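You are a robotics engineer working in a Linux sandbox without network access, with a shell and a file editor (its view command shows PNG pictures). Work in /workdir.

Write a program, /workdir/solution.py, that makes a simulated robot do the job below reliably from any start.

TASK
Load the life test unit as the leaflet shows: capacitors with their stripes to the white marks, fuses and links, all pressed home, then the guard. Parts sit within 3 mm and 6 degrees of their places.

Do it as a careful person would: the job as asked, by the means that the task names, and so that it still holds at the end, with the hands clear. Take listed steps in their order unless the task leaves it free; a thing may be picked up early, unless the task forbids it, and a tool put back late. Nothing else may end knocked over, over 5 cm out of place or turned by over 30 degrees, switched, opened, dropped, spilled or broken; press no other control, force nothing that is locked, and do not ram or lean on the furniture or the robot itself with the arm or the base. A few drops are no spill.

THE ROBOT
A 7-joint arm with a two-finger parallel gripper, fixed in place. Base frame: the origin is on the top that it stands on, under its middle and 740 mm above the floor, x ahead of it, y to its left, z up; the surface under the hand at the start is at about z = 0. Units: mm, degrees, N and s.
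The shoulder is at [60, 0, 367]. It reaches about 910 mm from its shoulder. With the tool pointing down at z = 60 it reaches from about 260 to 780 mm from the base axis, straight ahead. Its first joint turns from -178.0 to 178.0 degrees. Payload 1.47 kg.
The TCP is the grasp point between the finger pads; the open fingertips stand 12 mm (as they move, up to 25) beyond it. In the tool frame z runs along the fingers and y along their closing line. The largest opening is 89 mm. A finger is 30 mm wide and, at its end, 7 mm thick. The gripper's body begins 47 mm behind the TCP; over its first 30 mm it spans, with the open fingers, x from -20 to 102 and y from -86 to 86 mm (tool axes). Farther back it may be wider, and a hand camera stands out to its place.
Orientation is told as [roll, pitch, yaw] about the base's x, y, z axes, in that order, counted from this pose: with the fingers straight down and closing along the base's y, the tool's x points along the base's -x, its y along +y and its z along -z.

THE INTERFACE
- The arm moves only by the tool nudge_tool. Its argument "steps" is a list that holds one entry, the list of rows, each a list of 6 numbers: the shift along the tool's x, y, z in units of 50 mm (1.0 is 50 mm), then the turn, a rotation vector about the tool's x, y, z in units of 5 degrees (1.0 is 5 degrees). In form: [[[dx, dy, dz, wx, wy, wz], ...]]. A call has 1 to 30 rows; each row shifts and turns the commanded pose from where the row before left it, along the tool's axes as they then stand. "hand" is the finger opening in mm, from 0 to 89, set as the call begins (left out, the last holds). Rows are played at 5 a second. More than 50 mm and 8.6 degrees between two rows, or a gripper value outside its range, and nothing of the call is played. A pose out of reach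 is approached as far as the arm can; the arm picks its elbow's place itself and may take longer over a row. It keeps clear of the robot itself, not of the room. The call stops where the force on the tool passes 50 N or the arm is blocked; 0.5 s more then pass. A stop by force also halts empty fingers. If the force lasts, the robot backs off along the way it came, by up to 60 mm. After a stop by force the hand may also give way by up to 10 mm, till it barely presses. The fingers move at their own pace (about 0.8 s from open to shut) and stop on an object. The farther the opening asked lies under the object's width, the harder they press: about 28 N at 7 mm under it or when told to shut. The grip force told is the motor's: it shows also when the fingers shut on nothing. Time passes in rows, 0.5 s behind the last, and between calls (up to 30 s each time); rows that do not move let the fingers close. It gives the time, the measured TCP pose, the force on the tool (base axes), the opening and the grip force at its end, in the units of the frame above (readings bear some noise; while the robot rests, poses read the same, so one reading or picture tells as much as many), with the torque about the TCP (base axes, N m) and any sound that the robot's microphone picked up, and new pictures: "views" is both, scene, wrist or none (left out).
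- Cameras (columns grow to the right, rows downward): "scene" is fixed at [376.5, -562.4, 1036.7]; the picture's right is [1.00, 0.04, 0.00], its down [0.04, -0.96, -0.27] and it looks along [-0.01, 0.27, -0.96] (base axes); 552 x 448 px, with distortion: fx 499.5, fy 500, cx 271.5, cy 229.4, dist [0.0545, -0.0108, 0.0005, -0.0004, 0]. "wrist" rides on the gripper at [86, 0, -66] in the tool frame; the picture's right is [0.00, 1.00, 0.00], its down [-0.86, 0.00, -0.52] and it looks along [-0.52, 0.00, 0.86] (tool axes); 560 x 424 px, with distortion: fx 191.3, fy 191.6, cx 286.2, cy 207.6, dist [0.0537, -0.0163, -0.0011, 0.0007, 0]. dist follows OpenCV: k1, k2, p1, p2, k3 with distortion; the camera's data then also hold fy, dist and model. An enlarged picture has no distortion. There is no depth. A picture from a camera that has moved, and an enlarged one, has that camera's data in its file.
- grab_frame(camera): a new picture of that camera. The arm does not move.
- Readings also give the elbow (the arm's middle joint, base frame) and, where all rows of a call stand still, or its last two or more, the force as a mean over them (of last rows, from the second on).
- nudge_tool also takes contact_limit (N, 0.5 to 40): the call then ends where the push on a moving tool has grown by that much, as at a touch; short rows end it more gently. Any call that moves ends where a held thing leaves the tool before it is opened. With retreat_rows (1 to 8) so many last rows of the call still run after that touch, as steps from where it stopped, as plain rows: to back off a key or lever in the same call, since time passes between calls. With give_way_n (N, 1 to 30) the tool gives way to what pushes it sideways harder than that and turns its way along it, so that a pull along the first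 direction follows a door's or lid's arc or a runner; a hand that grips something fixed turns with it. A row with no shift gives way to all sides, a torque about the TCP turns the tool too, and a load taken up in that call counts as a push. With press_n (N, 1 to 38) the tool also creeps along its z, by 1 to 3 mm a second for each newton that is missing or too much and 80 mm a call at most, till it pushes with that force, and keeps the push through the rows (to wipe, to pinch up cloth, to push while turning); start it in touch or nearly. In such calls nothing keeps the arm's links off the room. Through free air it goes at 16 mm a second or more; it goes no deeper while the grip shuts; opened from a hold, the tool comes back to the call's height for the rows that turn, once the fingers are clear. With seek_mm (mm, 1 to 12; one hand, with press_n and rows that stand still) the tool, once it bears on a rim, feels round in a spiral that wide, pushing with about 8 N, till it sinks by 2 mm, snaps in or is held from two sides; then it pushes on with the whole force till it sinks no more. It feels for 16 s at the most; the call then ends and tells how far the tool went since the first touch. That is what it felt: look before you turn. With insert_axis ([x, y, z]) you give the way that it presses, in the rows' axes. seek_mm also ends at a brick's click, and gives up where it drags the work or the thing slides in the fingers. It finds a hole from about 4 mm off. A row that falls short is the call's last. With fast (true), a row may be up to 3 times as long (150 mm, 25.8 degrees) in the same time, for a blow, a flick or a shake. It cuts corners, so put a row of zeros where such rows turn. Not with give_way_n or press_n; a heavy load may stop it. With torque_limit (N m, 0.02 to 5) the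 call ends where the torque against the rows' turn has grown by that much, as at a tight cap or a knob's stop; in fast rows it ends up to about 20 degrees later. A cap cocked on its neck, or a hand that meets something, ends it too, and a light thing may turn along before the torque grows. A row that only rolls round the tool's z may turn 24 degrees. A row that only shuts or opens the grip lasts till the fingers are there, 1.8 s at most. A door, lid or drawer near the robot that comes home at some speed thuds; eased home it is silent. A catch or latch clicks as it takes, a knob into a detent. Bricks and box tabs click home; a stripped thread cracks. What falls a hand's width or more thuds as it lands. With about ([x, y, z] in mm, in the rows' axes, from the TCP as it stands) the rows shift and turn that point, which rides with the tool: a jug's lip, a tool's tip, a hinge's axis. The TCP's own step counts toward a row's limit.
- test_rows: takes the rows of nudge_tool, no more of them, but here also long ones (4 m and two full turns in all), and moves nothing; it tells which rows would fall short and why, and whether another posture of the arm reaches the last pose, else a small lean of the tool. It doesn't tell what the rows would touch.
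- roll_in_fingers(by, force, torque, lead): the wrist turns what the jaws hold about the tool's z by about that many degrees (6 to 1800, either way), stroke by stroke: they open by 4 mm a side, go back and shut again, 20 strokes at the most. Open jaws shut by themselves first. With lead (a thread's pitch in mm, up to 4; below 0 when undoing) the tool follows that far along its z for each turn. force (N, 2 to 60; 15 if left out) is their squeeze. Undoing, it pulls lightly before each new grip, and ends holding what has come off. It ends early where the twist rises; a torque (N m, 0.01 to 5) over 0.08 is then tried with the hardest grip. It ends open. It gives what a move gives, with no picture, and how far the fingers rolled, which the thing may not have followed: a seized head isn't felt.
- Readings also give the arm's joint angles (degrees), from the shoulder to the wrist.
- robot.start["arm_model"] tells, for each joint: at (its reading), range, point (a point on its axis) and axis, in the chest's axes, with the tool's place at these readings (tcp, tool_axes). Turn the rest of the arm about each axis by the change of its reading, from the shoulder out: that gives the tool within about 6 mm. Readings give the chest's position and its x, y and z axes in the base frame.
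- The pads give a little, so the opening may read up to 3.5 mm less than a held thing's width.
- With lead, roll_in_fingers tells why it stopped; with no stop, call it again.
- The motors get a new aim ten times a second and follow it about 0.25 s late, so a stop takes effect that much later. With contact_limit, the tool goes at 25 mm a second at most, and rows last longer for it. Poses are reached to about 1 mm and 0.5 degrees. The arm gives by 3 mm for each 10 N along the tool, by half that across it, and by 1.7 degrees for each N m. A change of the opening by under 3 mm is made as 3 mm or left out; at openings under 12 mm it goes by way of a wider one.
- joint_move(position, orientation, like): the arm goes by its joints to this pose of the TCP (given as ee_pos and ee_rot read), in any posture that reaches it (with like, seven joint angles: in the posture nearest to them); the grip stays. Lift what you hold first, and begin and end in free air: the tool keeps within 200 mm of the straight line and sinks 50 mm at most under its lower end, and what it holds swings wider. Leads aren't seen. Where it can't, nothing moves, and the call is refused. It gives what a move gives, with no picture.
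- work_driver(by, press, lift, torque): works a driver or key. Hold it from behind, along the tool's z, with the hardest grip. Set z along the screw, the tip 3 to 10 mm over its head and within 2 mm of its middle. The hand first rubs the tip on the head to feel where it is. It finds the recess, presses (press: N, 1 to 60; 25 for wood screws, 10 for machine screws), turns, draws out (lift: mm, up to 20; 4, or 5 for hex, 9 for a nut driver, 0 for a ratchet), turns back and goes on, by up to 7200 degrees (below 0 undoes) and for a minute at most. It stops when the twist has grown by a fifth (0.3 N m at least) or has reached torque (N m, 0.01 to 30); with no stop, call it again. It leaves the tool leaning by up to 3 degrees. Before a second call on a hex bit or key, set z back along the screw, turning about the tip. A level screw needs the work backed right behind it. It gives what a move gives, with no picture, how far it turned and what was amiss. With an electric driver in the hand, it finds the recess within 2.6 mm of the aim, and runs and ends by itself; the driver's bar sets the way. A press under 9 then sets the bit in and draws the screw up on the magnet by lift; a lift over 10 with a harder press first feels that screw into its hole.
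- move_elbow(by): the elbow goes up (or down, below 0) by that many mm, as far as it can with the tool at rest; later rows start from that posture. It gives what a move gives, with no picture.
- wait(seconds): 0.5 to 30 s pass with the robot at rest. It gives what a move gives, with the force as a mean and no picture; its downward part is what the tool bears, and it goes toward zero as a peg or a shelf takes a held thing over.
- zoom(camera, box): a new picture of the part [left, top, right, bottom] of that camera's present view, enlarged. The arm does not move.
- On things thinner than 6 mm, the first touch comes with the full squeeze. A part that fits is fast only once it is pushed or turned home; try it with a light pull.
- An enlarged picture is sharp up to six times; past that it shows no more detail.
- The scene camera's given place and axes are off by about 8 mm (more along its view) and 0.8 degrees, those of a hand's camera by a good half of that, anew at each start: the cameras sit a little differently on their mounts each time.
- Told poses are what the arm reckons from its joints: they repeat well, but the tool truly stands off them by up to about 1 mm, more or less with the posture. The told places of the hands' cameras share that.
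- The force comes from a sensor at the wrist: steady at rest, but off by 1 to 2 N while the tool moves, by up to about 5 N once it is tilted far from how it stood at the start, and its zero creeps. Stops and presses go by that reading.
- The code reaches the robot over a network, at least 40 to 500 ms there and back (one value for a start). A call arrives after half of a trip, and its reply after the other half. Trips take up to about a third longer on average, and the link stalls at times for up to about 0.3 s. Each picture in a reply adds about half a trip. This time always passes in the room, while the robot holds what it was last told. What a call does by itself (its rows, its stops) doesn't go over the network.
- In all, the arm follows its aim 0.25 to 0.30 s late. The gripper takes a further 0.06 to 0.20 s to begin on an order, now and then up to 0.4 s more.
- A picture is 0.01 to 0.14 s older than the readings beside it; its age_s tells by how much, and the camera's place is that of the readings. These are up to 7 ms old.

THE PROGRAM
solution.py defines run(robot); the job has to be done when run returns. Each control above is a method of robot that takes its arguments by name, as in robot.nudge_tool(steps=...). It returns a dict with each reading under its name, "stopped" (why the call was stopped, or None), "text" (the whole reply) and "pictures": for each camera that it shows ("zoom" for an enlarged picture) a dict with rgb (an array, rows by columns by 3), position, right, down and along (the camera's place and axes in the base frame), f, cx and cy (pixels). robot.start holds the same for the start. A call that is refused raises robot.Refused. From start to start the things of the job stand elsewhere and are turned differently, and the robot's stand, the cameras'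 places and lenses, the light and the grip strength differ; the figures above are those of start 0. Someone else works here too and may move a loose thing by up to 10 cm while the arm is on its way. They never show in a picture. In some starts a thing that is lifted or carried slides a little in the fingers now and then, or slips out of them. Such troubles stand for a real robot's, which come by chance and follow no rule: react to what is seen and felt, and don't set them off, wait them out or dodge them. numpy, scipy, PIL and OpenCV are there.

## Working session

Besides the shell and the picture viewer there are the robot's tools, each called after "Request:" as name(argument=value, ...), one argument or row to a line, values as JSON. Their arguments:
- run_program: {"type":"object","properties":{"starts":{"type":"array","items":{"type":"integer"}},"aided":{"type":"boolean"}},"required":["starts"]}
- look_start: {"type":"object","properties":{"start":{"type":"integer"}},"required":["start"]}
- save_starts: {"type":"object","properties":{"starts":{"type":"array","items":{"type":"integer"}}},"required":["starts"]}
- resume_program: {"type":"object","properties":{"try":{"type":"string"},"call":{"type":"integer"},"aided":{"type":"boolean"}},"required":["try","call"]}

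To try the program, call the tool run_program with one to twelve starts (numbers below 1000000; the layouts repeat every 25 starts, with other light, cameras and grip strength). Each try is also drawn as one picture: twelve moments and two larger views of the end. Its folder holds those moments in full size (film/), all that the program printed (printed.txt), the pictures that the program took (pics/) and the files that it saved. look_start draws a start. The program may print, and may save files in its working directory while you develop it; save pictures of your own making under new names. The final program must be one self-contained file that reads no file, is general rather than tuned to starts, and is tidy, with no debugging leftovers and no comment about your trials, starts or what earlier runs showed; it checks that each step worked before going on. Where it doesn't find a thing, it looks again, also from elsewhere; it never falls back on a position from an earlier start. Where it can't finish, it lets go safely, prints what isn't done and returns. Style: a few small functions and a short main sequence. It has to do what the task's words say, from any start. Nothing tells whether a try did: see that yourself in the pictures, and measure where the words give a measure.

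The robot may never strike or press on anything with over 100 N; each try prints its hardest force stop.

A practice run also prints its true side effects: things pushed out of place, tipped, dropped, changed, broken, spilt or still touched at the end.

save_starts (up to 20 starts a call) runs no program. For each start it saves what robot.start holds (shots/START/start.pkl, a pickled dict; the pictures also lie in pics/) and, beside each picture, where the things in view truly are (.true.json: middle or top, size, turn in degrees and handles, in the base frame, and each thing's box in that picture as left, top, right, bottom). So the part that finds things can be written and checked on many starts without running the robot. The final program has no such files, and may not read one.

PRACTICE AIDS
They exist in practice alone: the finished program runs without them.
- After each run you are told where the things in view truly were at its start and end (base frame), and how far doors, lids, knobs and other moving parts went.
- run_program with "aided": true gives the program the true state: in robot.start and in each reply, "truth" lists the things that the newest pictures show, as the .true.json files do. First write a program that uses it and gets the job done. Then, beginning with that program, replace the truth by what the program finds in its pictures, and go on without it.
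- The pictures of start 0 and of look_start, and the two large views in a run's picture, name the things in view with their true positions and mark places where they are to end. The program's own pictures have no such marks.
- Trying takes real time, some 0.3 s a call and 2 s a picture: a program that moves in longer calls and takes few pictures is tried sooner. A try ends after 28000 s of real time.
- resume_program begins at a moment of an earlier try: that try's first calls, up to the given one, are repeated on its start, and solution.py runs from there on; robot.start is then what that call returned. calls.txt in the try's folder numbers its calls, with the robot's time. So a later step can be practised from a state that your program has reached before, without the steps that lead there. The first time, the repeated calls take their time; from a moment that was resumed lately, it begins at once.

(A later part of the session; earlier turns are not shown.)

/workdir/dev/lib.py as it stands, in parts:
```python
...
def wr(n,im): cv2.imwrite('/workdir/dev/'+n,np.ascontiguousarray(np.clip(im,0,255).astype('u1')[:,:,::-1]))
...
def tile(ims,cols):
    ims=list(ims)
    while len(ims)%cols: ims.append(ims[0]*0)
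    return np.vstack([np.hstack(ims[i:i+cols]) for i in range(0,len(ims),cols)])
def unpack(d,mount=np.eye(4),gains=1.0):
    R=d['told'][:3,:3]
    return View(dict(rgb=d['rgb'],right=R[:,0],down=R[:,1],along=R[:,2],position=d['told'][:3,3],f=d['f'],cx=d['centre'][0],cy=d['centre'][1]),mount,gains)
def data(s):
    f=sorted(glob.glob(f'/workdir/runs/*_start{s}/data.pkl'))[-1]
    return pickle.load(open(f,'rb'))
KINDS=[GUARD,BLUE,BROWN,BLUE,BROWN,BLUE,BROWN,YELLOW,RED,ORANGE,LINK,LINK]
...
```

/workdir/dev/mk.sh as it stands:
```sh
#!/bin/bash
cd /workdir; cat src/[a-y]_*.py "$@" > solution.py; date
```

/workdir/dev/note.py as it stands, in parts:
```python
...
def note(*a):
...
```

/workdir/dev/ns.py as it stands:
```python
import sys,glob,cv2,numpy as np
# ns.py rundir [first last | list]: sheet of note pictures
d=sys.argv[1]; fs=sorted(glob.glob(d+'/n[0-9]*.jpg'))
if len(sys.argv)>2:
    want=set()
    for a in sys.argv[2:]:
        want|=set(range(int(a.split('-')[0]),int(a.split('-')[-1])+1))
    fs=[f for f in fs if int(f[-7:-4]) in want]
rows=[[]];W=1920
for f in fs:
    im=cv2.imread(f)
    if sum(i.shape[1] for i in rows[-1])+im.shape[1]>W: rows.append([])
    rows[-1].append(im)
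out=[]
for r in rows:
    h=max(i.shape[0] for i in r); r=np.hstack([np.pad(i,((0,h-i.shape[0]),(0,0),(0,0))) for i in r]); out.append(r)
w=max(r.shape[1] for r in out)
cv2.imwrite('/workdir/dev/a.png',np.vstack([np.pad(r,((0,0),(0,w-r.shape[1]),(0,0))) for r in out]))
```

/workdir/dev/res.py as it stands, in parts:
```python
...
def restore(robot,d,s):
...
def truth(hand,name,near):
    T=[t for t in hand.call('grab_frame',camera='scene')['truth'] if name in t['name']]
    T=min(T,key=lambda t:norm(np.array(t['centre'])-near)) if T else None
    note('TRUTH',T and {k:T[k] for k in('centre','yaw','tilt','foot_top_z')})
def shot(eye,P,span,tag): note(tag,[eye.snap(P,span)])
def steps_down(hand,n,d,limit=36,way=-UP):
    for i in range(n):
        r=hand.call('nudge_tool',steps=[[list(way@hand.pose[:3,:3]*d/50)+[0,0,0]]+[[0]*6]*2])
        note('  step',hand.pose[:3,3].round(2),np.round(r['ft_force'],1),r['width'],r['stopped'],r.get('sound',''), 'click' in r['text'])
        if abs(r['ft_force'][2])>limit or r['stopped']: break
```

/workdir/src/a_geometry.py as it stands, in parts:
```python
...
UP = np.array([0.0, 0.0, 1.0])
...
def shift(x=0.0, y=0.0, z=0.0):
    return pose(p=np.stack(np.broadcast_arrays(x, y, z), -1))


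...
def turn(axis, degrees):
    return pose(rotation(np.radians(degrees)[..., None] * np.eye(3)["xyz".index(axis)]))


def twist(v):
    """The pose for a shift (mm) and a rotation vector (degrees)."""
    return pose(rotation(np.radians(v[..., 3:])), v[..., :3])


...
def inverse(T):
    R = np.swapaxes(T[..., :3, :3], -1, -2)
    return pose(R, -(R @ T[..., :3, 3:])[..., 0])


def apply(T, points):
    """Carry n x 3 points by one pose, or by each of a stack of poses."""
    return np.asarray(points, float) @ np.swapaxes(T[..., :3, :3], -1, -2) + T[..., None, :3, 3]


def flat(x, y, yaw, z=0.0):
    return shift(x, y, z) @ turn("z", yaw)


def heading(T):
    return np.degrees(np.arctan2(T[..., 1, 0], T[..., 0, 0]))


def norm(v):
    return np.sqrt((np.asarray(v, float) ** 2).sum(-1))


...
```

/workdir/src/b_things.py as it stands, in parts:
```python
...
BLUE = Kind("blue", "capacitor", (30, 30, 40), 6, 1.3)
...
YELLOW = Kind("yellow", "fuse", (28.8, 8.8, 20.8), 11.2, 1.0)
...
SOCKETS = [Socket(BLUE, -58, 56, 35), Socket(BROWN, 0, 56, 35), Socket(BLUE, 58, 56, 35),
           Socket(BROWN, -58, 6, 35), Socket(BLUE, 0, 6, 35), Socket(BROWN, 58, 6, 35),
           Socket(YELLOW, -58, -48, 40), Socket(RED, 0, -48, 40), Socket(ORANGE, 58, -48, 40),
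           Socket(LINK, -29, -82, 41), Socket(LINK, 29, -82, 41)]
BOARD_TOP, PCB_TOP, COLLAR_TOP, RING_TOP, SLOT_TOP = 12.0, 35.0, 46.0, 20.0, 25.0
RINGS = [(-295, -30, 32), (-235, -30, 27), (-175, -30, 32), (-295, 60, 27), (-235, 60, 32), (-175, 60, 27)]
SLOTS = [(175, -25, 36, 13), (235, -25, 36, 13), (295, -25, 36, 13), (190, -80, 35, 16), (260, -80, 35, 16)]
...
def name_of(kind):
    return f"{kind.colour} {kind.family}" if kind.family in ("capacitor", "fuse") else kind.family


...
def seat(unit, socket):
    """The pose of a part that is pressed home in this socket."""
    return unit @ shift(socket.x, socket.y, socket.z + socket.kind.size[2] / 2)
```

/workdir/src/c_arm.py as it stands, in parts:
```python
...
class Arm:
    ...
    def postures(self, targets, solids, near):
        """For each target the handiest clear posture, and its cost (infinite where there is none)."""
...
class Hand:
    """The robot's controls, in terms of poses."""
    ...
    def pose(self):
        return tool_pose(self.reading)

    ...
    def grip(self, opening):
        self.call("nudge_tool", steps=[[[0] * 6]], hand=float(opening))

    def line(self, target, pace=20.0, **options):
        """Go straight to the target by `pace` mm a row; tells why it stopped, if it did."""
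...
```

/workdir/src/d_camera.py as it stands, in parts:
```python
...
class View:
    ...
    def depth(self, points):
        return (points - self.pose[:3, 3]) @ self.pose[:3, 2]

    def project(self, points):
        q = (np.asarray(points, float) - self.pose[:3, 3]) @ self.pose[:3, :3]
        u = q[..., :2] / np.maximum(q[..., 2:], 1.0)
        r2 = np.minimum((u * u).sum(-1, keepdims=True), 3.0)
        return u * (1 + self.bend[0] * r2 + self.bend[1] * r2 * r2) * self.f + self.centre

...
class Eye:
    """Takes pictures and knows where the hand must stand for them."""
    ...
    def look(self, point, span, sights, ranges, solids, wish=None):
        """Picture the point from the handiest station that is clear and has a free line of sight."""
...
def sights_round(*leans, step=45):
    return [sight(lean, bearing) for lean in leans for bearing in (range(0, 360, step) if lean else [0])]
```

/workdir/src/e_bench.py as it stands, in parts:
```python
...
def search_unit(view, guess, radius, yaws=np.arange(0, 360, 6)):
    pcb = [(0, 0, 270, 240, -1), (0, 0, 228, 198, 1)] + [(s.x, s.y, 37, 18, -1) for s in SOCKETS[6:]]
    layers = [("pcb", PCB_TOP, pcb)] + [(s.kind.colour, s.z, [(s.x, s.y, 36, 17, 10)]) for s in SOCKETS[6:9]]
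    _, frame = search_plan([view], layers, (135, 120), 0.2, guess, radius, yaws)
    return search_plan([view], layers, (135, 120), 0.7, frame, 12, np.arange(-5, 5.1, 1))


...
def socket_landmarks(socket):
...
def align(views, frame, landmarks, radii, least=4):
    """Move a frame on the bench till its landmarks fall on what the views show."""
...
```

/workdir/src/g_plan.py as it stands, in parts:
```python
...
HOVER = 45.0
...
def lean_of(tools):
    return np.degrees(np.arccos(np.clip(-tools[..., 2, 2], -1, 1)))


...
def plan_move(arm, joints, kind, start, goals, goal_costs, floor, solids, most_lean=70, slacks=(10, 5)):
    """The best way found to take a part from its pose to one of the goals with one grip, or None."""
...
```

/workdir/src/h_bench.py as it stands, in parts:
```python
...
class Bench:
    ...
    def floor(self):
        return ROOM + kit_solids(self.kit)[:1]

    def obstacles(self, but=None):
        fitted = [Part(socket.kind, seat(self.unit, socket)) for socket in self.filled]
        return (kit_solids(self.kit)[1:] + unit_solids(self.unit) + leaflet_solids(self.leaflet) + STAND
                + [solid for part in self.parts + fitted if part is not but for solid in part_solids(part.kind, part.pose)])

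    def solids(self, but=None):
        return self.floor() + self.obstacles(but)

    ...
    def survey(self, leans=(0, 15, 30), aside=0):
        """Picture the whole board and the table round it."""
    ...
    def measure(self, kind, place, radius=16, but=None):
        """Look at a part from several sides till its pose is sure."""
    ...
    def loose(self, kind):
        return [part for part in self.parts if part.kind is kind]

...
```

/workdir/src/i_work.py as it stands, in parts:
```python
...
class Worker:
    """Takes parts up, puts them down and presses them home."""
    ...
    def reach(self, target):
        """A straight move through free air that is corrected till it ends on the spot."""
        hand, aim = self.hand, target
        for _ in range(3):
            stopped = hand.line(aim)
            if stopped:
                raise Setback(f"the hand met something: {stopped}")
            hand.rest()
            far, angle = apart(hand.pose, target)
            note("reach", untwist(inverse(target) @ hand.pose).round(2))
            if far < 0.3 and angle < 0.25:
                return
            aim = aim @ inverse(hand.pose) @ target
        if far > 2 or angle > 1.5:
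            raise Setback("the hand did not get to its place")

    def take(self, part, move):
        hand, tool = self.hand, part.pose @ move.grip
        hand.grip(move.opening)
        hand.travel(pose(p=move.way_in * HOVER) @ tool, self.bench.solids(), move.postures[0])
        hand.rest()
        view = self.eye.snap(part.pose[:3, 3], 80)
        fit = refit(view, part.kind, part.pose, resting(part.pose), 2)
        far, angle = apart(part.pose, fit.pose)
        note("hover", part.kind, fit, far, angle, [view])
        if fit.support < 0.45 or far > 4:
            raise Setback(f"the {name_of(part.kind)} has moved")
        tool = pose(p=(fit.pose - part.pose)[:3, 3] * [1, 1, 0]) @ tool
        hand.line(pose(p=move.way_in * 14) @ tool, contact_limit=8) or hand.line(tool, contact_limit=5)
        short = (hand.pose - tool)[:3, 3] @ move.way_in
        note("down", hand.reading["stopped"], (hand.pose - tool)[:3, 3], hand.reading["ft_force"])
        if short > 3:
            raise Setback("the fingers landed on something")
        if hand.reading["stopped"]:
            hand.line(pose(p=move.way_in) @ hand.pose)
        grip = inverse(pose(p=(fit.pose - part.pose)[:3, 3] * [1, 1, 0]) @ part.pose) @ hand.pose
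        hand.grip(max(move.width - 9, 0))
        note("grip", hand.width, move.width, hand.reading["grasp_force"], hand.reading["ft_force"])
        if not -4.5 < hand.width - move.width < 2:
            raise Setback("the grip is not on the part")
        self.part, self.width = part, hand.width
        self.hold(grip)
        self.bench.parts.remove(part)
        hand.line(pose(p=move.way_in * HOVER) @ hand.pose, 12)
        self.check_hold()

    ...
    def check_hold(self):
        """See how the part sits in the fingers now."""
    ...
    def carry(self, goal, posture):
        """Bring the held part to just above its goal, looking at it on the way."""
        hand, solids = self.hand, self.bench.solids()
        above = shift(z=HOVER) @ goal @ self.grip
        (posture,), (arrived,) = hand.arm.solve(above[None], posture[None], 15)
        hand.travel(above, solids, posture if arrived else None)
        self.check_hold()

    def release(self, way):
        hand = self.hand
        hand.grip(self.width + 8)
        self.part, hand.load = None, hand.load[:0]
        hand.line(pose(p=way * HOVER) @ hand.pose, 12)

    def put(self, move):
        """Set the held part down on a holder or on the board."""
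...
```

```bash
cd /workdir; sed -i 's/if far < 0.3 and angle < 0.25:/if far < 0.6 and angle < 0.35:/' src/i_work.py
cat > dev/e6.py <<'EOF'
def probe(w,hand,eye,goal,name,offsets,top,n):
    for off in offsets:
        g=goal@twist(np.array(off,float))
        w.reach(shift(z=top+3)@g@w.grip); note('OFFSET',off,'seat at',(g@w.grip)[:3,3])
        hand.line(shift(z=top)@g@w.grip); steps_down(hand,n,1,12 if any(off) else 36); shot(eye,goal[:3,3],110,'in'); truth(hand,name,goal[:3,3]); hand.aim=hand.pose
        if not any(off): return
        hand.line(shift(z=top+6)@g@w.grip,5); w.check_hold()
def run(robot):
    hand,eye,b=restore(robot,'/workdir/runs/010_start0/state.pkl',0); w=Worker(b)
    k=YELLOW; part=b.loose(k)[0]; so=SOCKETS[6]; goal=seat(b.unit,so)
    m=plan_move(hand.arm,hand.joints,k,part.pose,goal@turn('z',[0,180]),np.zeros(2),b.floor(),b.obstacles(part),10)
    note('plan',m.cost,lean_of(part.pose@m.grip),lean_of(m.goal@m.grip),m.grip)
    w.take(part,m); goal=m.goal; w.carry(goal,m.postures[1])
    probe(w,hand,eye,goal,'yellow',[(0,3,0,0,0,0),(0,1.5,0,0,0,0),(2,0,0,0,0,0),(0,0,0,0,0,0)],14,30)
    note(hand.reading['text'])
    steps_down(hand,6,1,36,UP); truth(hand,'yellow',goal[:3,3]); hand.aim=hand.pose; w.release(UP); truth(hand,'yellow',goal[:3,3])
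    b.filled.append(so)
    part=min(b.loose(BLUE),key=lambda p:norm(p.pose[:2,3]-[181,-202])); k=BLUE
    goals=np.array([b.kit@flat(x,y,a,RING_TOP+k.size[2]/2) for x,y,_ in RINGS for a in range(0,360,30)])
    m=plan_move(hand.arm,hand.joints,k,part.pose,goals,np.zeros(len(goals)),b.floor(),b.obstacles(part),60)
    w.take(part,m); w.put(m); truth(hand,'blue',part.pose[:3,3])
    part.pose=b.measure(k,part.pose[:3,3],but=part)
    so=SOCKETS[0]; goal=seat(b.unit,so)
    m=plan_move(hand.arm,hand.joints,k,part.pose,goal[None],np.zeros(1),b.floor(),b.obstacles(part),10)
    note('plan',m.cost,lean_of(part.pose@m.grip),lean_of(m.goal@m.grip),m.grip)
    w.take(part,m); w.carry(goal,m.postures[1])
    probe(w,hand,eye,goal,'blue',[(3,0,0,0,0,0),(1.5,0,0,0,0,0),(0,0,0,0,0,15),(0,0,0,0,0,0)],14,30)
    note(hand.reading['text'])
    steps_down(hand,6,1,36,UP); truth(hand,'blue',goal[:3,3]); hand.aim=hand.pose; w.release(UP); truth(hand,'blue',goal[:3,3])
EOF
dev/mk.sh dev/note.py dev/res.py dev/e6.py
```

```text
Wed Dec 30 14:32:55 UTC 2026
```

Request:
resume_program(
  try="010_start0",
  call=120,
  aided=true,
)

```text
start 0: the program crashed; ended at 196 s after 10 calls; force stops 0; side effects: none; picture: runs/015_start0/film.png
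truly, at the start (base frame, mm): life test unit middle [393.0, -300.0, 30.0], turned -45.0 degrees; clear guard middle [646.0, -391.0, 48.0], turned -45.0 degrees; blue test capacitor middle [181.0, -202.0, 27.0], turned -11.0 degrees; brown test capacitor middle [326.0, -159.0, 25.0], turned -70.0 degrees; blue test capacitor middle [426.0, -32.0, 21.0], turned 34.0 degrees; brown test capacitor middle [243.0, -205.0, 25.0], turned -45.0 degrees; blue test capacitor middle [198.0, -60.0, 27.0], turned -148.0 degrees; brown test capacitor middle [305.0, -10.0, 25.0], turned 174.0 degrees; yellow plug-in fuse middle [526.0, -432.0, 30.0], turned 107.0 degrees; red plug-in fuse middle [336.0, -438.0, 10.0], turned -47.0 degrees; orange plug-in fuse middle [514.0, -571.0, 17.0], turned -137.0 degrees; white link plug middle [452.0, -152.0, 18.0], turned -175.0 degrees; white link plug middle [537.0, -588.0, 18.0], turned 21.0 degrees; leaflet middle [604.0, -23.0, 133.0], turned -45.0 degrees; life test kit board middle [414.0, -279.0, 13.0], turned -45.0 degrees; red banana plug middle [217.0, 69.0, 6.0], turned -45.0 degrees
truly, at the end (base frame, mm): life test unit middle [389.0, -297.0, 30.0], turned -45.0 degrees; clear guard middle [644.0, -386.0, 48.0], turned -45.0 degrees; blue test capacitor middle [179.0, -198.0, 27.0], turned -11.0 degrees; brown test capacitor middle [323.0, -155.0, 25.0], turned -71.0 degrees; blue test capacitor middle [426.0, -32.0, 21.0], turned 34.0 degrees; brown test capacitor middle [241.0, -201.0, 25.0], turned -46.0 degrees; yellow plug-in fuse middle [519.0, -427.0, 32.0], turned 107.0 degrees; red plug-in fuse middle [334.0, -439.0, 10.0], turned -45.0 degrees; orange plug-in fuse middle [515.0, -566.0, 17.0], turned -137.0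 degrees; white link plug middle [450.0, -148.0, 18.0], turned -175.0 degrees; white link plug middle [537.0, -582.0, 18.0], turned 21.0 degrees; life test kit board middle [410.0, -276.0, 13.0], turned -45.0 degrees; black banana plug middle [762.0, -476.0, 6.0], turned -45.0 degrees; black banana plug middle [790.0, -504.0, 6.0], turned -45.0 degrees; green banana plug middle [822.0, -536.0, 6.0], turned -45.0 degrees; green banana plug middle [850.0, -564.0, 6.0], turned -45.0 degrees
Traceback (most recent call last):
  File "solution.py", line 1442, in run
    w.take(part,m); goal=m.goal; w.carry(goal,m.postures[1])
    ~~~~~~^^^^^^^^
  File "solution.py", line 1329, in take
    self.check_hold()
    ~~~~~~~~~~~~~~~^^
  File "solution.py", line 1341, in check_hold
    raise Setback("the part has slipped out")
<run_path>.Setback: the part has slipped out
```

```bash
cd /workdir; cat runs/015_start0/log.txt | cut -c1-300; tail -12 runs/015_start0/calls.txt; cat runs/015_start0/printed.txt | tail -3; python dev/ns.py runs/015_start0
```

```text
t182 c1 cpu2  plan 1.69 5.91 7.56 [ -2.9   0.   22.2 179.6  -0.   11.8]
t188 c5 cpu2 [001] hover yellow fuse at [ 526.2 -431.4   34.9] z[-0.01 -0.04  1.  ] sup 0.85 col 1.0 mar 0 0.16 1.31
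t192 c7 cpu2  down None [0.31 0.09 0.29] [-0.5, -0.1, 0.5]
t193 c8 cpu2  grip 8.70 8.80 28.00 [1.2, -1.4, -1.6]
119 180.7 s zoom
120 181.0 s grab_frame
121 182.2 s wait
122 185.5 s nudge_tool
123 187.4 s joint_move
124 188.5 s wait
125 188.7 s zoom
126 190.8 s nudge_tool
127 192.1 s nudge_tool
128 193.3 s nudge_tool
129 195.2 s nudge_tool
130 196.3 s wait
  File "solution.py", line 1341, in check_hold
    raise Setback("the part has slipped out")
<run_path>.Setback: the part has slipped out
```

View /workdir/runs/015_start0/film.png

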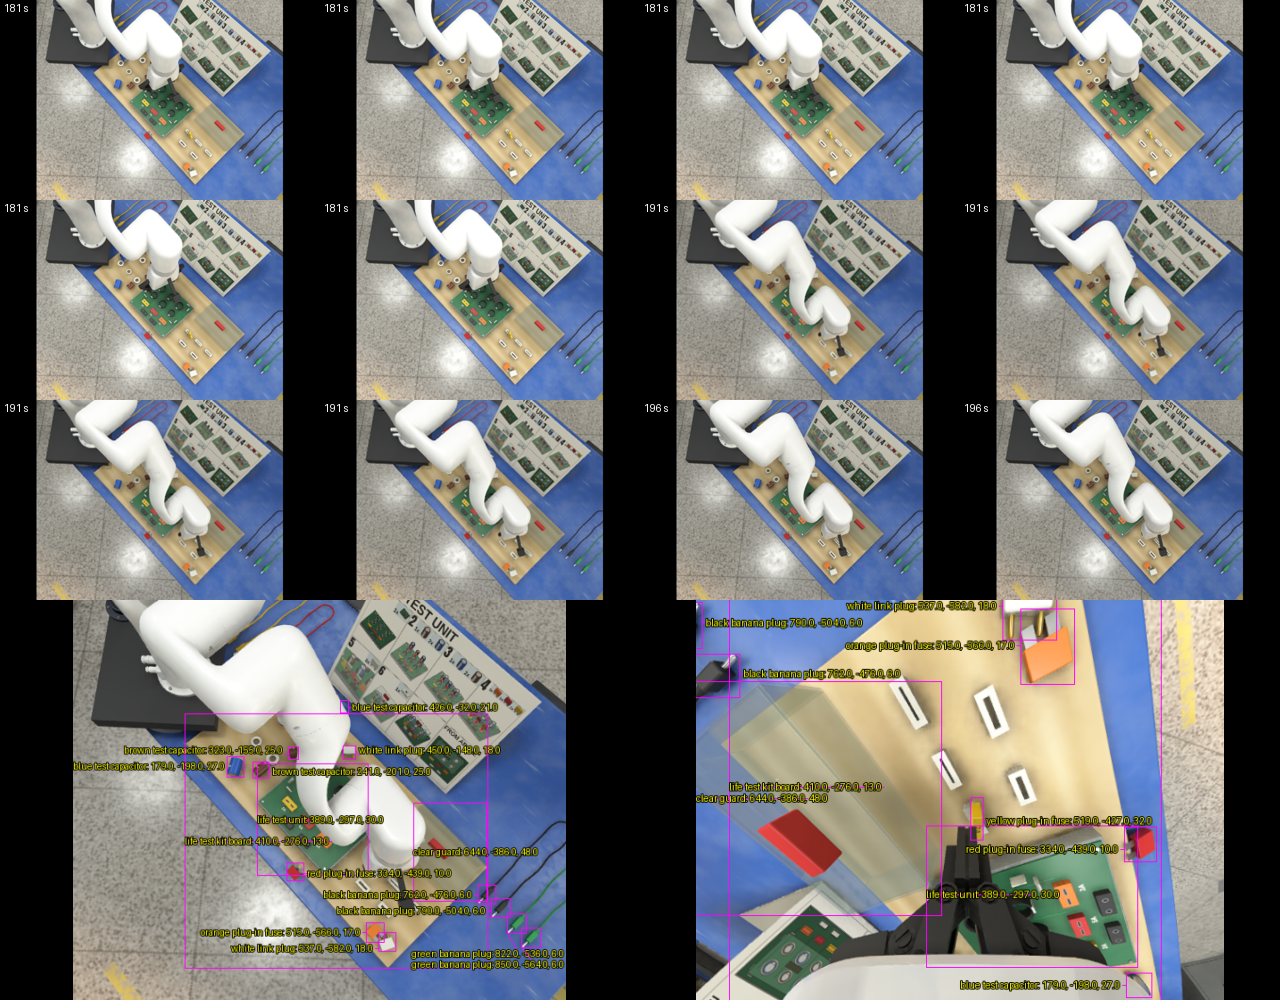

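```bash
cd /workdir/dev; cat > t2.py <<'EOF'
from lib import *
R=pickle.load(open('fits.pkl','rb')); K=pickle.load(open('kits.pkl','rb'))
for r in R:
    if r['i']==0: continue
    k=KINDS[r['i']]; kit=K[r['s']][0]; T=inverse(kit)@shift(z=1)@r['T']
    if abs(T[2,2])>0.8:
        H=np.array([h[:2] for h in RINGS+SLOTS]); d=norm(H-T[:2,3]); j=d.argmin()
        print(r['s'],name_of(k),'z%.1f'%T[2,3],'up%.2f'%T[2,2],'holder',j,(T[:2,3]-H[j]).round(1),'yaw %.0f'%heading(T))
EOF
python t2.py; cd ..; ls runs/015_start0/pics; python dev/ns.py runs/015_start0
```

```text
0 blue capacitor z24.6 up0.89 holder 5 [  8.6 122.4] yaw 79
0 yellow fuse z35.7 up1.00 holder 6 [12.3 -3.8] yaw 152
2 orange fuse z10.3 up-1.00 holder 9 [-130.5  -95.4] yaw -174
5 red fuse z11.3 up-1.00 holder 6 [-59.7 200. ] yaw 162
8 blue capacitor z40.8 up1.00 holder 2 [-0.4 -0.5] yaw -180
8 blue capacitor z40.3 up1.00 holder 4 [0.4 0.6] yaw 30
10 brown capacitor z35.8 up1.00 holder 0 [-10.5   2.6] yaw -125
11 link z10.5 up-1.00 holder 9 [-104. -102.] yaw -4
12 orange fuse z5.4 up0.97 holder 5 [193.7  85.2] yaw 157
23 yellow fuse z35.1 up1.00 holder 7 [0.1 0.2] yaw 0
24 brown capacitor z15.2 up-1.00 holder 3 [-90.5 -11.2] yaw -174
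146_scene.json
146_scene.png
151_zoom.json
151_zoom.png
```

```bash
cd /workdir; cat > dev/e7.py <<'EOF'
def run(robot):
    hand=Hand(robot); eye=Eye.__new__(Eye)
    for d in (0.5,0.5,0.5,0.5,1,1,1,1,2,2,2,2,2):
        steps_down(hand,1,d,60,UP); note(hand.reading['wrist_torque'],hand.reading['grasp_force'])
    note(hand.reading['text'])
    truth(hand,'yellow',hand.pose[:3,3]); truth(hand,'kit board',hand.pose[:3,3])
EOF
dev/mk.sh dev/note.py dev/res.py dev/e7.py
```

```text
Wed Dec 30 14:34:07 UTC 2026
```

Request:
resume_program(
  try="015_start0",
  call=128,
  aided=true,
)

```text
start 0: the program ran to its end; ended at 210 s after 15 calls; force stops 0; side effects: life yellow fuse is still touched; picture: runs/016_start0/film.png
truly, at the start (base frame, mm): life test unit middle [393.0, -300.0, 30.0], turned -45.0 degrees; clear guard middle [646.0, -391.0, 48.0], turned -45.0 degrees; blue test capacitor middle [181.0, -202.0, 27.0], turned -11.0 degrees; brown test capacitor middle [326.0, -159.0, 25.0], turned -70.0 degrees; blue test capacitor middle [426.0, -32.0, 21.0], turned 34.0 degrees; brown test capacitor middle [243.0, -205.0, 25.0], turned -45.0 degrees; blue test capacitor middle [198.0, -60.0, 27.0], turned -148.0 degrees; brown test capacitor middle [305.0, -10.0, 25.0], turned 174.0 degrees; yellow plug-in fuse middle [526.0, -432.0, 30.0], turned 107.0 degrees; red plug-in fuse middle [336.0, -438.0, 10.0], turned -47.0 degrees; orange plug-in fuse middle [514.0, -571.0, 17.0], turned -137.0 degrees; white link plug middle [452.0, -152.0, 18.0], turned -175.0 degrees; white link plug middle [537.0, -588.0, 18.0], turned 21.0 degrees; leaflet middle [604.0, -23.0, 133.0], turned -45.0 degrees; life test kit board middle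 [414.0, -279.0, 13.0], turned -45.0 degrees; red banana plug middle [217.0, 69.0, 6.0], turned -45.0 degrees
truly, at the end (base frame, mm): life test unit middle [395.0, -298.0, 30.0], turned -45.0 degrees; clear guard middle [648.0, -387.0, 48.0], turned -45.0 degrees; blue test capacitor middle [181.0, -202.0, 27.0], turned -11.0 degrees; brown test capacitor middle [327.0, -158.0, 25.0], turned -70.0 degrees; blue test capacitor middle [426.0, -32.0, 21.0], turned 34.0 degrees; brown test capacitor middle [244.0, -204.0, 25.0], turned -45.0 degrees; yellow plug-in fuse middle [525.0, -425.0, 36.0], turned 108.0 degrees; red plug-in fuse middle [333.0, -440.0, 9.0], turned -45.0 degrees; orange plug-in fuse middle [517.0, -569.0, 17.0], turned -137.0 degrees; white link plug middle [453.0, -150.0, 18.0], turned -174.0 degrees; white link plug middle [539.0, -586.0, 18.0], turned 21.0 degrees; life test kit board middle [416.0, -277.0, 13.0], turned -45.0 degrees; black banana plug middle [762.0, -476.0, 6.0], turned -45.0 degrees; black banana plug middle [790.0, -504.0, 6.0], turned -45.0 degrees; green banana plug middle [822.0, -536.0, 6.0], turned -45.0 degrees; green banana plug middle [850.0, -564.0, 6.0], turned -45.0 degrees
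```

```bash
cd /workdir; cat runs/016_start0/log.txt | cut -c1-400
```

```text
t195 c1 cpu0    step [ 524.2 -428.9   54.2] [-2.8 -0.7 -1. ] 9.10 None  False
t195 c1 cpu0  [0.09, -0.18, 0.05] 28.60
t196 c2 cpu0    step [ 524.5 -429.5   54.7] [ 0.1 -0.7 -0.8] 8.70 None  False
t196 c2 cpu0  [0.02, -0.55, 0.03] 27.30
t197 c3 cpu0    step [ 524.9 -429.3   55.5] [-0.2 -0.5 -6.2] 9.10 None  False
t197 c3 cpu0  [0.27, -0.93, 0.12] 27.30
t198 c4 cpu0    step [ 524.7 -430.    56.3] [-3.  -2.6 -4.2] 8.70 None  False
t198 c4 cpu0  [-0.02, -0.28, 0.02] 28.00
t200 c5 cpu0    step [ 524.8 -429.6   57.1] [-2.  -0.9 -3.6] 8.70 None  False
t200 c5 cpu0  [0.14, -0.26, 0.16] 28.10
t201 c6 cpu0    step [ 524.6 -429.7   57.7] [-2.8 -1.1 -3.8] 8.70 None  False
t201 c6 cpu0  [-0.17, 0.09, 0.14] 28.30
t202 c7 cpu0    step [ 524.2 -429.8   59.3] [-4.8 -2.2 -6.3] 8.70 None  False
t202 c7 cpu0  [0.12, 0.02, 0.04] 28.00
t203 c8 cpu0    step [ 524.5 -430.    60.2] [-4.2  0.  -5.9] 8.70 None  False
t203 c8 cpu0  [0.02, -0.24, 0.09] 27.50
t205 c9 cpu0    step [ 524.3 -429.7   62.2] [-1.9 -0.9 -9.2] 8.70 None  False
t205 c9 cpu0  [0.03, -0.36, 0.1] 27.70
t206 c10 cpu0    step [ 524.7 -429.5   64.9] [-0.5 -1.2 -8.7] 8.70 None  False
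t206 c10 cpu0  [0.06, -0.33, 0.09] 28.40
t207 c11 cpu0    step [ 525.2 -429.6   67.4] [-1.3 -0.6 -7.2] 9.10 None  False
t207 c11 cpu0  [0.04, -0.17, 0.07] 27.20
t208 c12 cpu0    step [ 525.1 -429.5   69.9] [-0.7 -1.8 -5.6] 9.10 None  False
t208 c12 cpu0  [-0.03, -0.1, 0.05] 28.40
t210 c13 cpu0    step [ 525.2 -429.9   71.8] [-0.9 -1.  -4.1] 9.10 None  False
t210 c13 cpu0  [0.02, 0.06, 0.02] 28.00
t210 c13 cpu0  time: 209.8
ee_pos: [525.2, -429.9, 71.8]
ee_rot: [-2.1, 5.4, 107.3]
ft_force: [-0.9, -1.0, -4.1]
mean force: [-0.85, -1.43, -4.94]
wrist_torque: [0.02, 0.06, 0.02]
width: 9.1
grasp_force: 28.0
joint angles: [-41.3, 48.3, -1.5, 91.7, 0.4, 34.3, 30.1]
elbow: [250.0, -168.0, 522.8]
joints allow a turn about the tool's z of: [170.0, -240.0]
chest position: [0.1, 0.0, 367.2]
chest axes: [[1.0, 0.0, -0.0001], [0.0, 1.0, 0.0001], [0.0001, -0.0001, 1.0]]
t210 c14 cpu0  TRUTH {'centre': [525.0, -425.0, 35.0], 'yaw': 108.0, 'tilt': 4, 'foot_top_z': [18.0, 53.0]}
t210 c15 cpu0  TRUTH {'centre': [416.0, -277.0, 13.0], 'yaw': -45.0, 'tilt': 0, 'foot_top_z': [0.0, 25.0]}
```

```bash
cd /workdir; grep -n "yellow" runs/010_start0/log.txt | cut -c1-200; cd dev; cat > t3.py <<'EOF'
from lib import *
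d=data(0); print(d.keys())
V=[v for v in d['parts'][7]] if 'parts' in d else None
EOF
python t3.py; sed -n 1,26p tf.py
```

```text
14:t140 c92 cpu38 [009] measure yellow fuse at [ 526.2 -431.2   35. ] z[-0.03 -0.04  1.  ] sup [0.85 0.74] col [0.93 1.  ] mar 211
15:t140 c92 cpu38  found yellow fuse 0
dict_keys(['start', 'close', 'cal', 'survey', 'unit', 'kit', 'leaf', 'mount', 'gains', 'end'])
from lib import *
import sys
cv2.setNumThreads(1)
def one(s):
    d=data(s); out=[]
    for i,((t,vs),kind) in enumerate(zip(d['close'],KINDS)):
        if len(vs)<2 or (s==8 and i==0): continue
        views=[unpack(v,d['mount'],d['gains']) for v in vs]
        P=np.array(t['centre'],float)+np.random.default_rng(s*20+i).normal(size=3)*4
        if i==0: P[2]=75
        t0=time.time(); f=fit_part(views,kind,P,16)
        tilt=np.degrees(np.arccos(f.pose[2,2])); e=centre_of(kind,f.pose)-t['centre']
        out.append(dict(s=s,i=i,T=f.pose,sup=f.support,cover=f.cover,e=e,dt=tilt-t['tilt'],time=time.time()-t0,t=t))
    return out
if __name__=='__main__':
    from multiprocessing import Pool
    S=[int(a) for a in sys.argv[1:]] or range(25)
    R=sum(Pool(2).map(one,S),[]); pickle.dump(R,open('fits.pkl','wb'))
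    ims=[]
    for r in R:
        bad=norm(r['e']-[0,0,-1.4])>2.4 or abs(r['dt'])>3 or r['sup'].min()<.6
        if bad:
            print(r['s'],r['i'],r['e'].round(1),round(r['dt'],1),r['sup'],round(r['cover']))
            d=data(r['s']); ims+=[overlay(unpack(v,d['mount'],d['gains']),KINDS[r['i']],r['T'],190,text=f"{r['s']},{r['i']}") for v in d['close'][r['i']][1]]
    print(len(R),'time',np.mean([r['time'] for r in R]),'median e',np.median([r['e'] for r in R],0),np.median([np.abs(r['e']) for r in R],0))
    if ims: wr('a.png',tile(ims[:60],10))
```

```bash
cd /workdir/dev; cat > t3.py <<'EOF'
from lib import *
ims=[]
for s in (0,23):
  d=data(s)
  for v in d['close'][7][1]:
    v=unpack(v,d['mount'],d['gains']); P=np.array(d['close'][7][0]['centre'],float); c=v.project(P); k=480/(70*v.f/v.depth(P))
    ims.append(cv2.warpAffine(v.rgb,np.array([[k,0,240-k*c[0]],[0,k,240-k*c[1]]]),(480,480),flags=cv2.INTER_CUBIC))
wr('a.png',tile(ims,3))
EOF
python t3.py
```

```text
(no output)
```

View /workdir/dev/a.png

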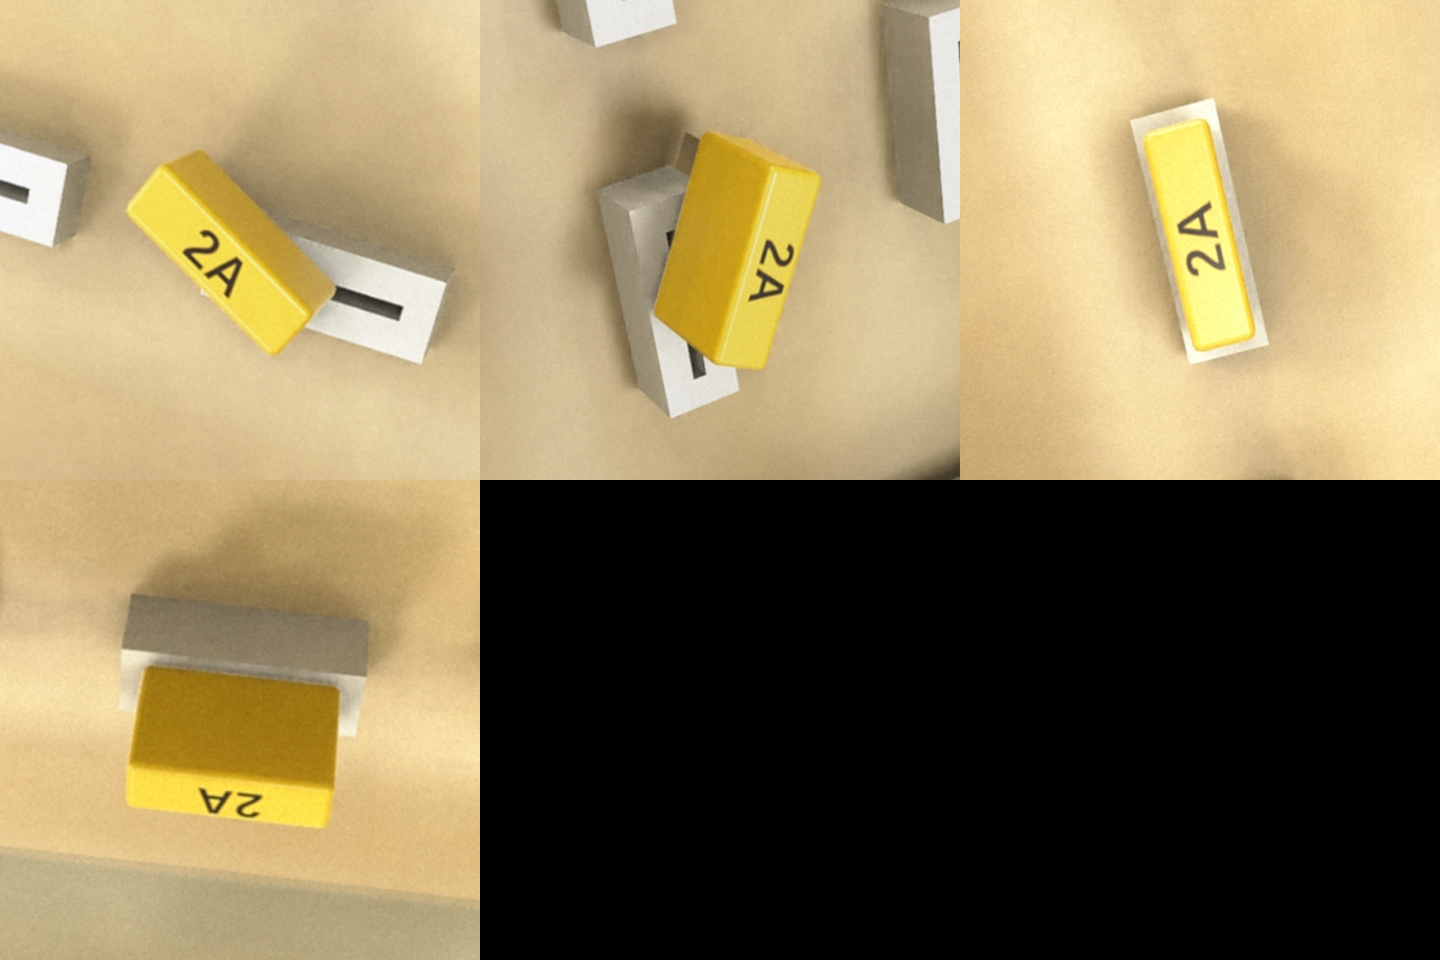

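```bash
cd /workdir; python - <<'EOF'
s=open('dev/e6.py').read()
s=s.replace("""    m=plan_move(hand.arm,hand.joints,k,part.pose,goal@turn('z',[0,180]),np.zeros(2),b.floor(),b.obstacles(part),10)
    note('plan',m.cost,lean_of(part.pose@m.grip),lean_of(m.goal@m.grip),m.grip)
    w.take(part,m); goal=m.goal; w.carry(goal,m.postures[1])
""","""    for attempt in range(5):
        m=plan_move(hand.arm,hand.joints,k,part.pose,goal@turn('z',[0,180]),np.zeros(2),b.floor(),b.obstacles(part),10)
        note('plan',m.cost,lean_of(part.pose@m.grip),lean_of(m.goal@m.grip),m.grip)
        try: w.take(part,m); break
        except Setback as e:
            note(e); hand.load=hand.load[:0]; hand.grip(20); truth(hand,'yellow',goal[:3,3]); truth(hand,'kit b',goal[:3,3])
            if part not in b.parts: b.parts.append(part)
            part.pose=b.measure(k,part.pose[:3,3],but=part)
    landmarks = [mark for socket in SOCKETS for mark in socket_landmarks(socket)]
    v=eye.look(apply(b.unit, [(0, -10, 35)])[0], 230, sights_round(0, 12), [250, 300], b.solids())
    b.unit=align([v],search_unit(v,b.unit,40,np.arange(-6,7,3))[1],landmarks,(3,1.5)); note('unit',b.unit)
    b.kit=b.unit@shift(y=30)
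    goal=seat(b.unit,so)@turn('z',180*(m.goal[:3,0]@b.unit[:3,0]<0)); w.carry(goal,m.postures[1])
""")
s=s.replace("""k=BLUE
""","""k=BLUE; b.survey(); part.pose=b.measure(k,part.pose[:3,3],but=part)
""",1)
open('dev/e6.py','w').write(s)
s=open('src/i_work.py').read()
s=s.replace("""        hand.line(pose(p=move.way_in * HOVER) @ hand.pose, 12)
""","""        hand.line(pose(p=move.way_in * 12) @ hand.pose, 0.8)
        note("lift", hand.reading["ft_force"], hand.reading["stopped"])
        hand.line(pose(p=move.way_in * (HOVER - 12)) @ hand.aim, 12)
""")
open('src/i_work.py','w').write(s)
EOF
dev/mk.sh dev/note.py dev/res.py dev/e6.py
```

```text
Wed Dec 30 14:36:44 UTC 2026
```

Request:
resume_program(
  try="010_start0",
  call=120,
  aided=true,
)

```text
start 0: the program crashed; ended at 317 s after 102 calls; force stops 0; side effects: none; picture: runs/017_start0/film.png
truly, at the start (base frame, mm): life test unit middle [393.0, -300.0, 30.0], turned -45.0 degrees; clear guard middle [646.0, -391.0, 48.0], turned -45.0 degrees; blue test capacitor middle [181.0, -202.0, 27.0], turned -11.0 degrees; brown test capacitor middle [326.0, -159.0, 25.0], turned -70.0 degrees; blue test capacitor middle [426.0, -32.0, 21.0], turned 34.0 degrees; brown test capacitor middle [243.0, -205.0, 25.0], turned -45.0 degrees; blue test capacitor middle [198.0, -60.0, 27.0], turned -148.0 degrees; brown test capacitor middle [305.0, -10.0, 25.0], turned 174.0 degrees; yellow plug-in fuse middle [526.0, -432.0, 30.0], turned 107.0 degrees; red plug-in fuse middle [336.0, -438.0, 10.0], turned -47.0 degrees; orange plug-in fuse middle [514.0, -571.0, 17.0], turned -137.0 degrees; white link plug middle [452.0, -152.0, 18.0], turned -175.0 degrees; white link plug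 middle [537.0, -588.0, 18.0], turned 21.0 degrees; leaflet middle [604.0, -23.0, 133.0], turned -45.0 degrees; life test kit board middle [414.0, -279.0, 13.0], turned -45.0 degrees; red banana plug middle [217.0, 69.0, 6.0], turned -45.0 degrees
truly, at the end (base frame, mm): life test unit middle [368.0, -279.0, 30.0], turned -46.0 degrees; clear guard middle [622.0, -368.0, 48.0], turned -45.0 degrees; blue test capacitor middle [155.0, -177.0, 27.0], turned -12.0 degrees; brown test capacitor middle [301.0, -129.0, 25.0], turned 109.0 degrees; blue test capacitor middle [426.0, -32.0, 21.0], turned 34.0 degrees; brown test capacitor middle [217.0, -177.0, 25.0], turned -46.0 degrees; brown test capacitor middle [280.0, 13.0, 25.0], turned 173.0 degrees; yellow plug-in fuse middle [494.0, -403.0, 36.0], turned 134.0 degrees; red plug-in fuse middle [329.0, -444.0, 9.0], turned -46.0 degrees; orange plug-in fuse middle [492.0, -548.0, 17.0], turned -141.0 degrees; white link plug middle [430.0, -131.0, 18.0], turned -175.0 degrees; white link plug middle [513.0, -564.0, 18.0], turned 24.0 degrees; life test kit board middle [389.0, -258.0, 13.0], turned -46.0 degrees; red banana plug middle [216.0, 70.0, 6.0], turned -46.0 degrees; leaflet middle [604.0, -23.0, 133.0], turned -45.0 degrees; red banana plug middle [189.0, 97.0, 6.0], turned -45.0 degrees
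Traceback (most recent call last):
  File "solution.py", line 1454, in run
    goal=seat(b.unit,so)@turn('z',180*(m.goal[:3,0]@b.unit[:3,0]<0)); w.carry(goal,m.postures[1])
                                                                      ~~~~~~~^^^^^^^^^^^^^^^^^^^^
  File "solution.py", line 1359, in carry
    self.check_hold()
    ~~~~~~~~~~~~~~~^^
  File "solution.py", line 1350, in check_hold
    raise Setback("the part in the fingers can't be made out")
<run_path>.Setback: the part in the fingers can't be made out
```

```bash
cd /workdir; cat runs/017_start0/log.txt | cut -c1-200 | sed 's/ cpu[0-9]*//; s/None  False//'
```

```text
t182 c1  plan 1.69 5.91 7.56 [ -2.9   0.   22.2 179.6  -0.   11.8]
t189 c5 [001] hover yellow fuse at [ 526.2 -431.3   34.9] z[-0.02 -0.04  1.  ] sup 0.75 col 1.0 mar 0 0.12 0.83
t192 c7  down None [0.31 0.33 0.19] [-0.2, -0.3, 0.4]
t194 c8  grip 8.70 8.80 27.20 [3.3, 1.3, -3.0]
t196 c9  lift [1.0, -1.4, -13.1] None
t199 c11  the part has slipped out
t200 c13  TRUTH {'centre': [520.0, -426.0, 33.0], 'yaw': 107.0, 'tilt': 18, 'foot_top_z': [13.0, 53.0]}
t200 c14  TRUTH {'centre': [411.0, -275.0, 13.0], 'yaw': -45.0, 'tilt': 0, 'foot_top_z': [0.0, 25.0]}
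t207 c20 [002] measure yellow fuse at [ 519.2 -423.6   37.2] z[-0.22  0.22  0.95] sup [0.89 0.84] col [0.99 1.  ] mar 235
t207 c20  plan 1.19 17.98 0.08 [  0.    0.   24.3   0.  180.    0. ]
t214 c24 [003] hover yellow fuse at [ 519.6 -423.6   36.9] z[-0.22  0.22  0.95] sup 0.77 col 0.98 mar 0 0.49 0.46
t217 c26  down None [ 0.39  0.25 -0.56] [-0.4, -0.3, 0.0]
t218 c27  grip 8.70 8.80 27.80 [0.9, -2.6, -1.1]
t221 c28  lift [-4.4, 1.9, -9.0] None
t224 c30  the part has slipped out
t225 c32  TRUTH {'centre': [511.0, -421.0, 35.0], 'yaw': 106.0, 'tilt': 17, 'foot_top_z': [15.0, 54.0]}
t225 c33  TRUTH {'centre': [404.0, -272.0, 13.0], 'yaw': -45.0, 'tilt': 0, 'foot_top_z': [0.0, 25.0]}
t232 c39 [004] measure yellow fuse at [ 510.1 -419.7   38.7] z[-0.21  0.19  0.96] sup [0.93 0.89] col [0.95 1.  ] mar 250
t232 c39  plan 0.83 16.48 0.08 [  0.    0.   20.5   0.  180.    0. ]
t238 c43 [005] hover yellow fuse at [ 510.3 -419.4   38.4] z[-0.2   0.2   0.96] sup 0.79 col 0.99 mar 0 0.52 0.66
t242 c45  down None [ 0.94  0.25 -0.02] [0.0, -0.3, 0.4]
t243 c46  grip 8.70 8.80 28.20 [0.4, 1.0, 0.4]
t246 c47  lift [-2.0, 0.2, -5.8] None
t249 c49  the part has slipped out
t250 c51  TRUTH {'centre': [502.0, -417.0, 36.0], 'yaw': 106.0, 'tilt': 10, 'foot_top_z': [18.0, 54.0]}
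t250 c52  TRUTH {'centre': [396.0, -266.0, 13.0], 'yaw': -46.0, 'tilt': 0, 'foot_top_z': [0.0, 25.0]}
t257 c58 [006] measure yellow fuse at [ 502.4 -415.3   40. ] z[-0.13  0.12  0.98] sup [0.85 0.87] col [0.96 1.  ] mar 253
t257 c58  plan 0.82 9.97 0.08 [  0.    0.   22.4   0.  180.    0. ]
t264 c62 [007] hover yellow fuse at [ 502.3 -414.9   39.9] z[-0.12  0.12  0.99] sup 0.79 col 0.98 mar 0 0.53 0.48
t267 c64  down None [0.64 0.12 0.12] [0.1, -0.2, 0.3]
t268 c65  grip 9.10 8.80 28.00 [-0.4, 0.9, 0.7]
t272 c66  lift [4.1, -5.2, -11.0] None
t275 c68  the part has slipped out
t276 c70  TRUTH {'centre': [494.0, -411.0, 37.0], 'yaw': 106.0, 'tilt': 7, 'foot_top_z': [19.0, 55.0]}
t276 c71  TRUTH {'centre': [389.0, -259.0, 13.0], 'yaw': -46.0, 'tilt': 0, 'foot_top_z': [0.0, 25.0]}
t283 c77 [008] measure yellow fuse at [ 494.5 -409.4   41.2] z[-0.09  0.08  0.99] sup [0.96 0.82] col [0.98 1.  ] mar 287
t283 c77  plan 0.87 7.20 0.08 [  4.    0.   20.5   0.  180.    0. ]
t290 c81 [009] hover yellow fuse at [ 494.4 -409.2   41. ] z[-0.09  0.09  0.99] sup 0.88 col 0.98 mar 0 0.31 0.55
t293 c83  down None [ 1.11 -0.21  0.13] [0.1, -0.5, 0.7]
t294 c84  grip 9.10 8.80 27.50 [-2.9, -1.9, 0.5]
t298 c85  lift [3.7, -6.8, -14.4] None
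t300 c87  the part has slipped out
t302 c89  TRUTH {'centre': [494.0, -403.0, 36.0], 'yaw': 134.0, 'tilt': 29, 'foot_top_z': [14.0, 57.0]}
t302 c90  TRUTH {'centre': [389.0, -258.0, 13.0], 'yaw': -46.0, 'tilt': 0, 'foot_top_z': [0.0, 25.0]}
t308 c96 [010] measure yellow fuse at [ 493.  -400.5   38.8] z[-0.34  0.35  0.87] sup [0.87 0.82] col [1. 1.] mar 303
t312 c99  unit [ 367.8 -278.5    0.9   -0.1   -0.   -46.1]
t317 c102 [011] held yellow fuse at [ 295.  -269.8   95.4] z[ 0.   -0.01  1.  ] sup 0.18 col 0.0 mar 0 [-0.9 -1.2 -0.6 -0.1 -0.4  0.3]
```

```bash
cd /workdir/dev; export OMP_NUM_THREADS=1 OPENBLAS_NUM_THREADS=1; python tp.py 0 8 12 19
```

```text
29616
25628
0 1:3|30d>60 2:4|44u>45 3:1|11u>15(5s) 4:3|46u>45 5:4|60u>30 6:3|45u>45 7:1|16u>15(6s) 8:8|60u>52! 9:6|45u>45! 10:5|37u>52 11:NONE(0s)
12 1:7|33d>60 2:3|45u>45 3:6|32d>60 4:6|34d>60 5:3|45u>45 6:3|30d>60 7:9|37u>53! 8:NONE(0s) 9:NONE(0s) 10:6|44u>45 11:NONE(0s)
8 1:6|33d>60 2:2|45u>45 3:1|15d>15(11s) 4:3|45u>45 5:1|15d>15(10s) 6:NONE(3s) 7:NONE(0s) 8:NONE(0s) 9:NONE(0s) 10:NONE(0s) 11:NONE(0s)
19 1:7|34d>60 2:4|30d>60 3:NONE(5s) 4:3|45u>45 5:5|30d>60 6:NONE(0s) 7:9|38d>52! 8:NONE(0s) 9:NONE(0s) 10:NONE(0s) 11:NONE(0s)
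```

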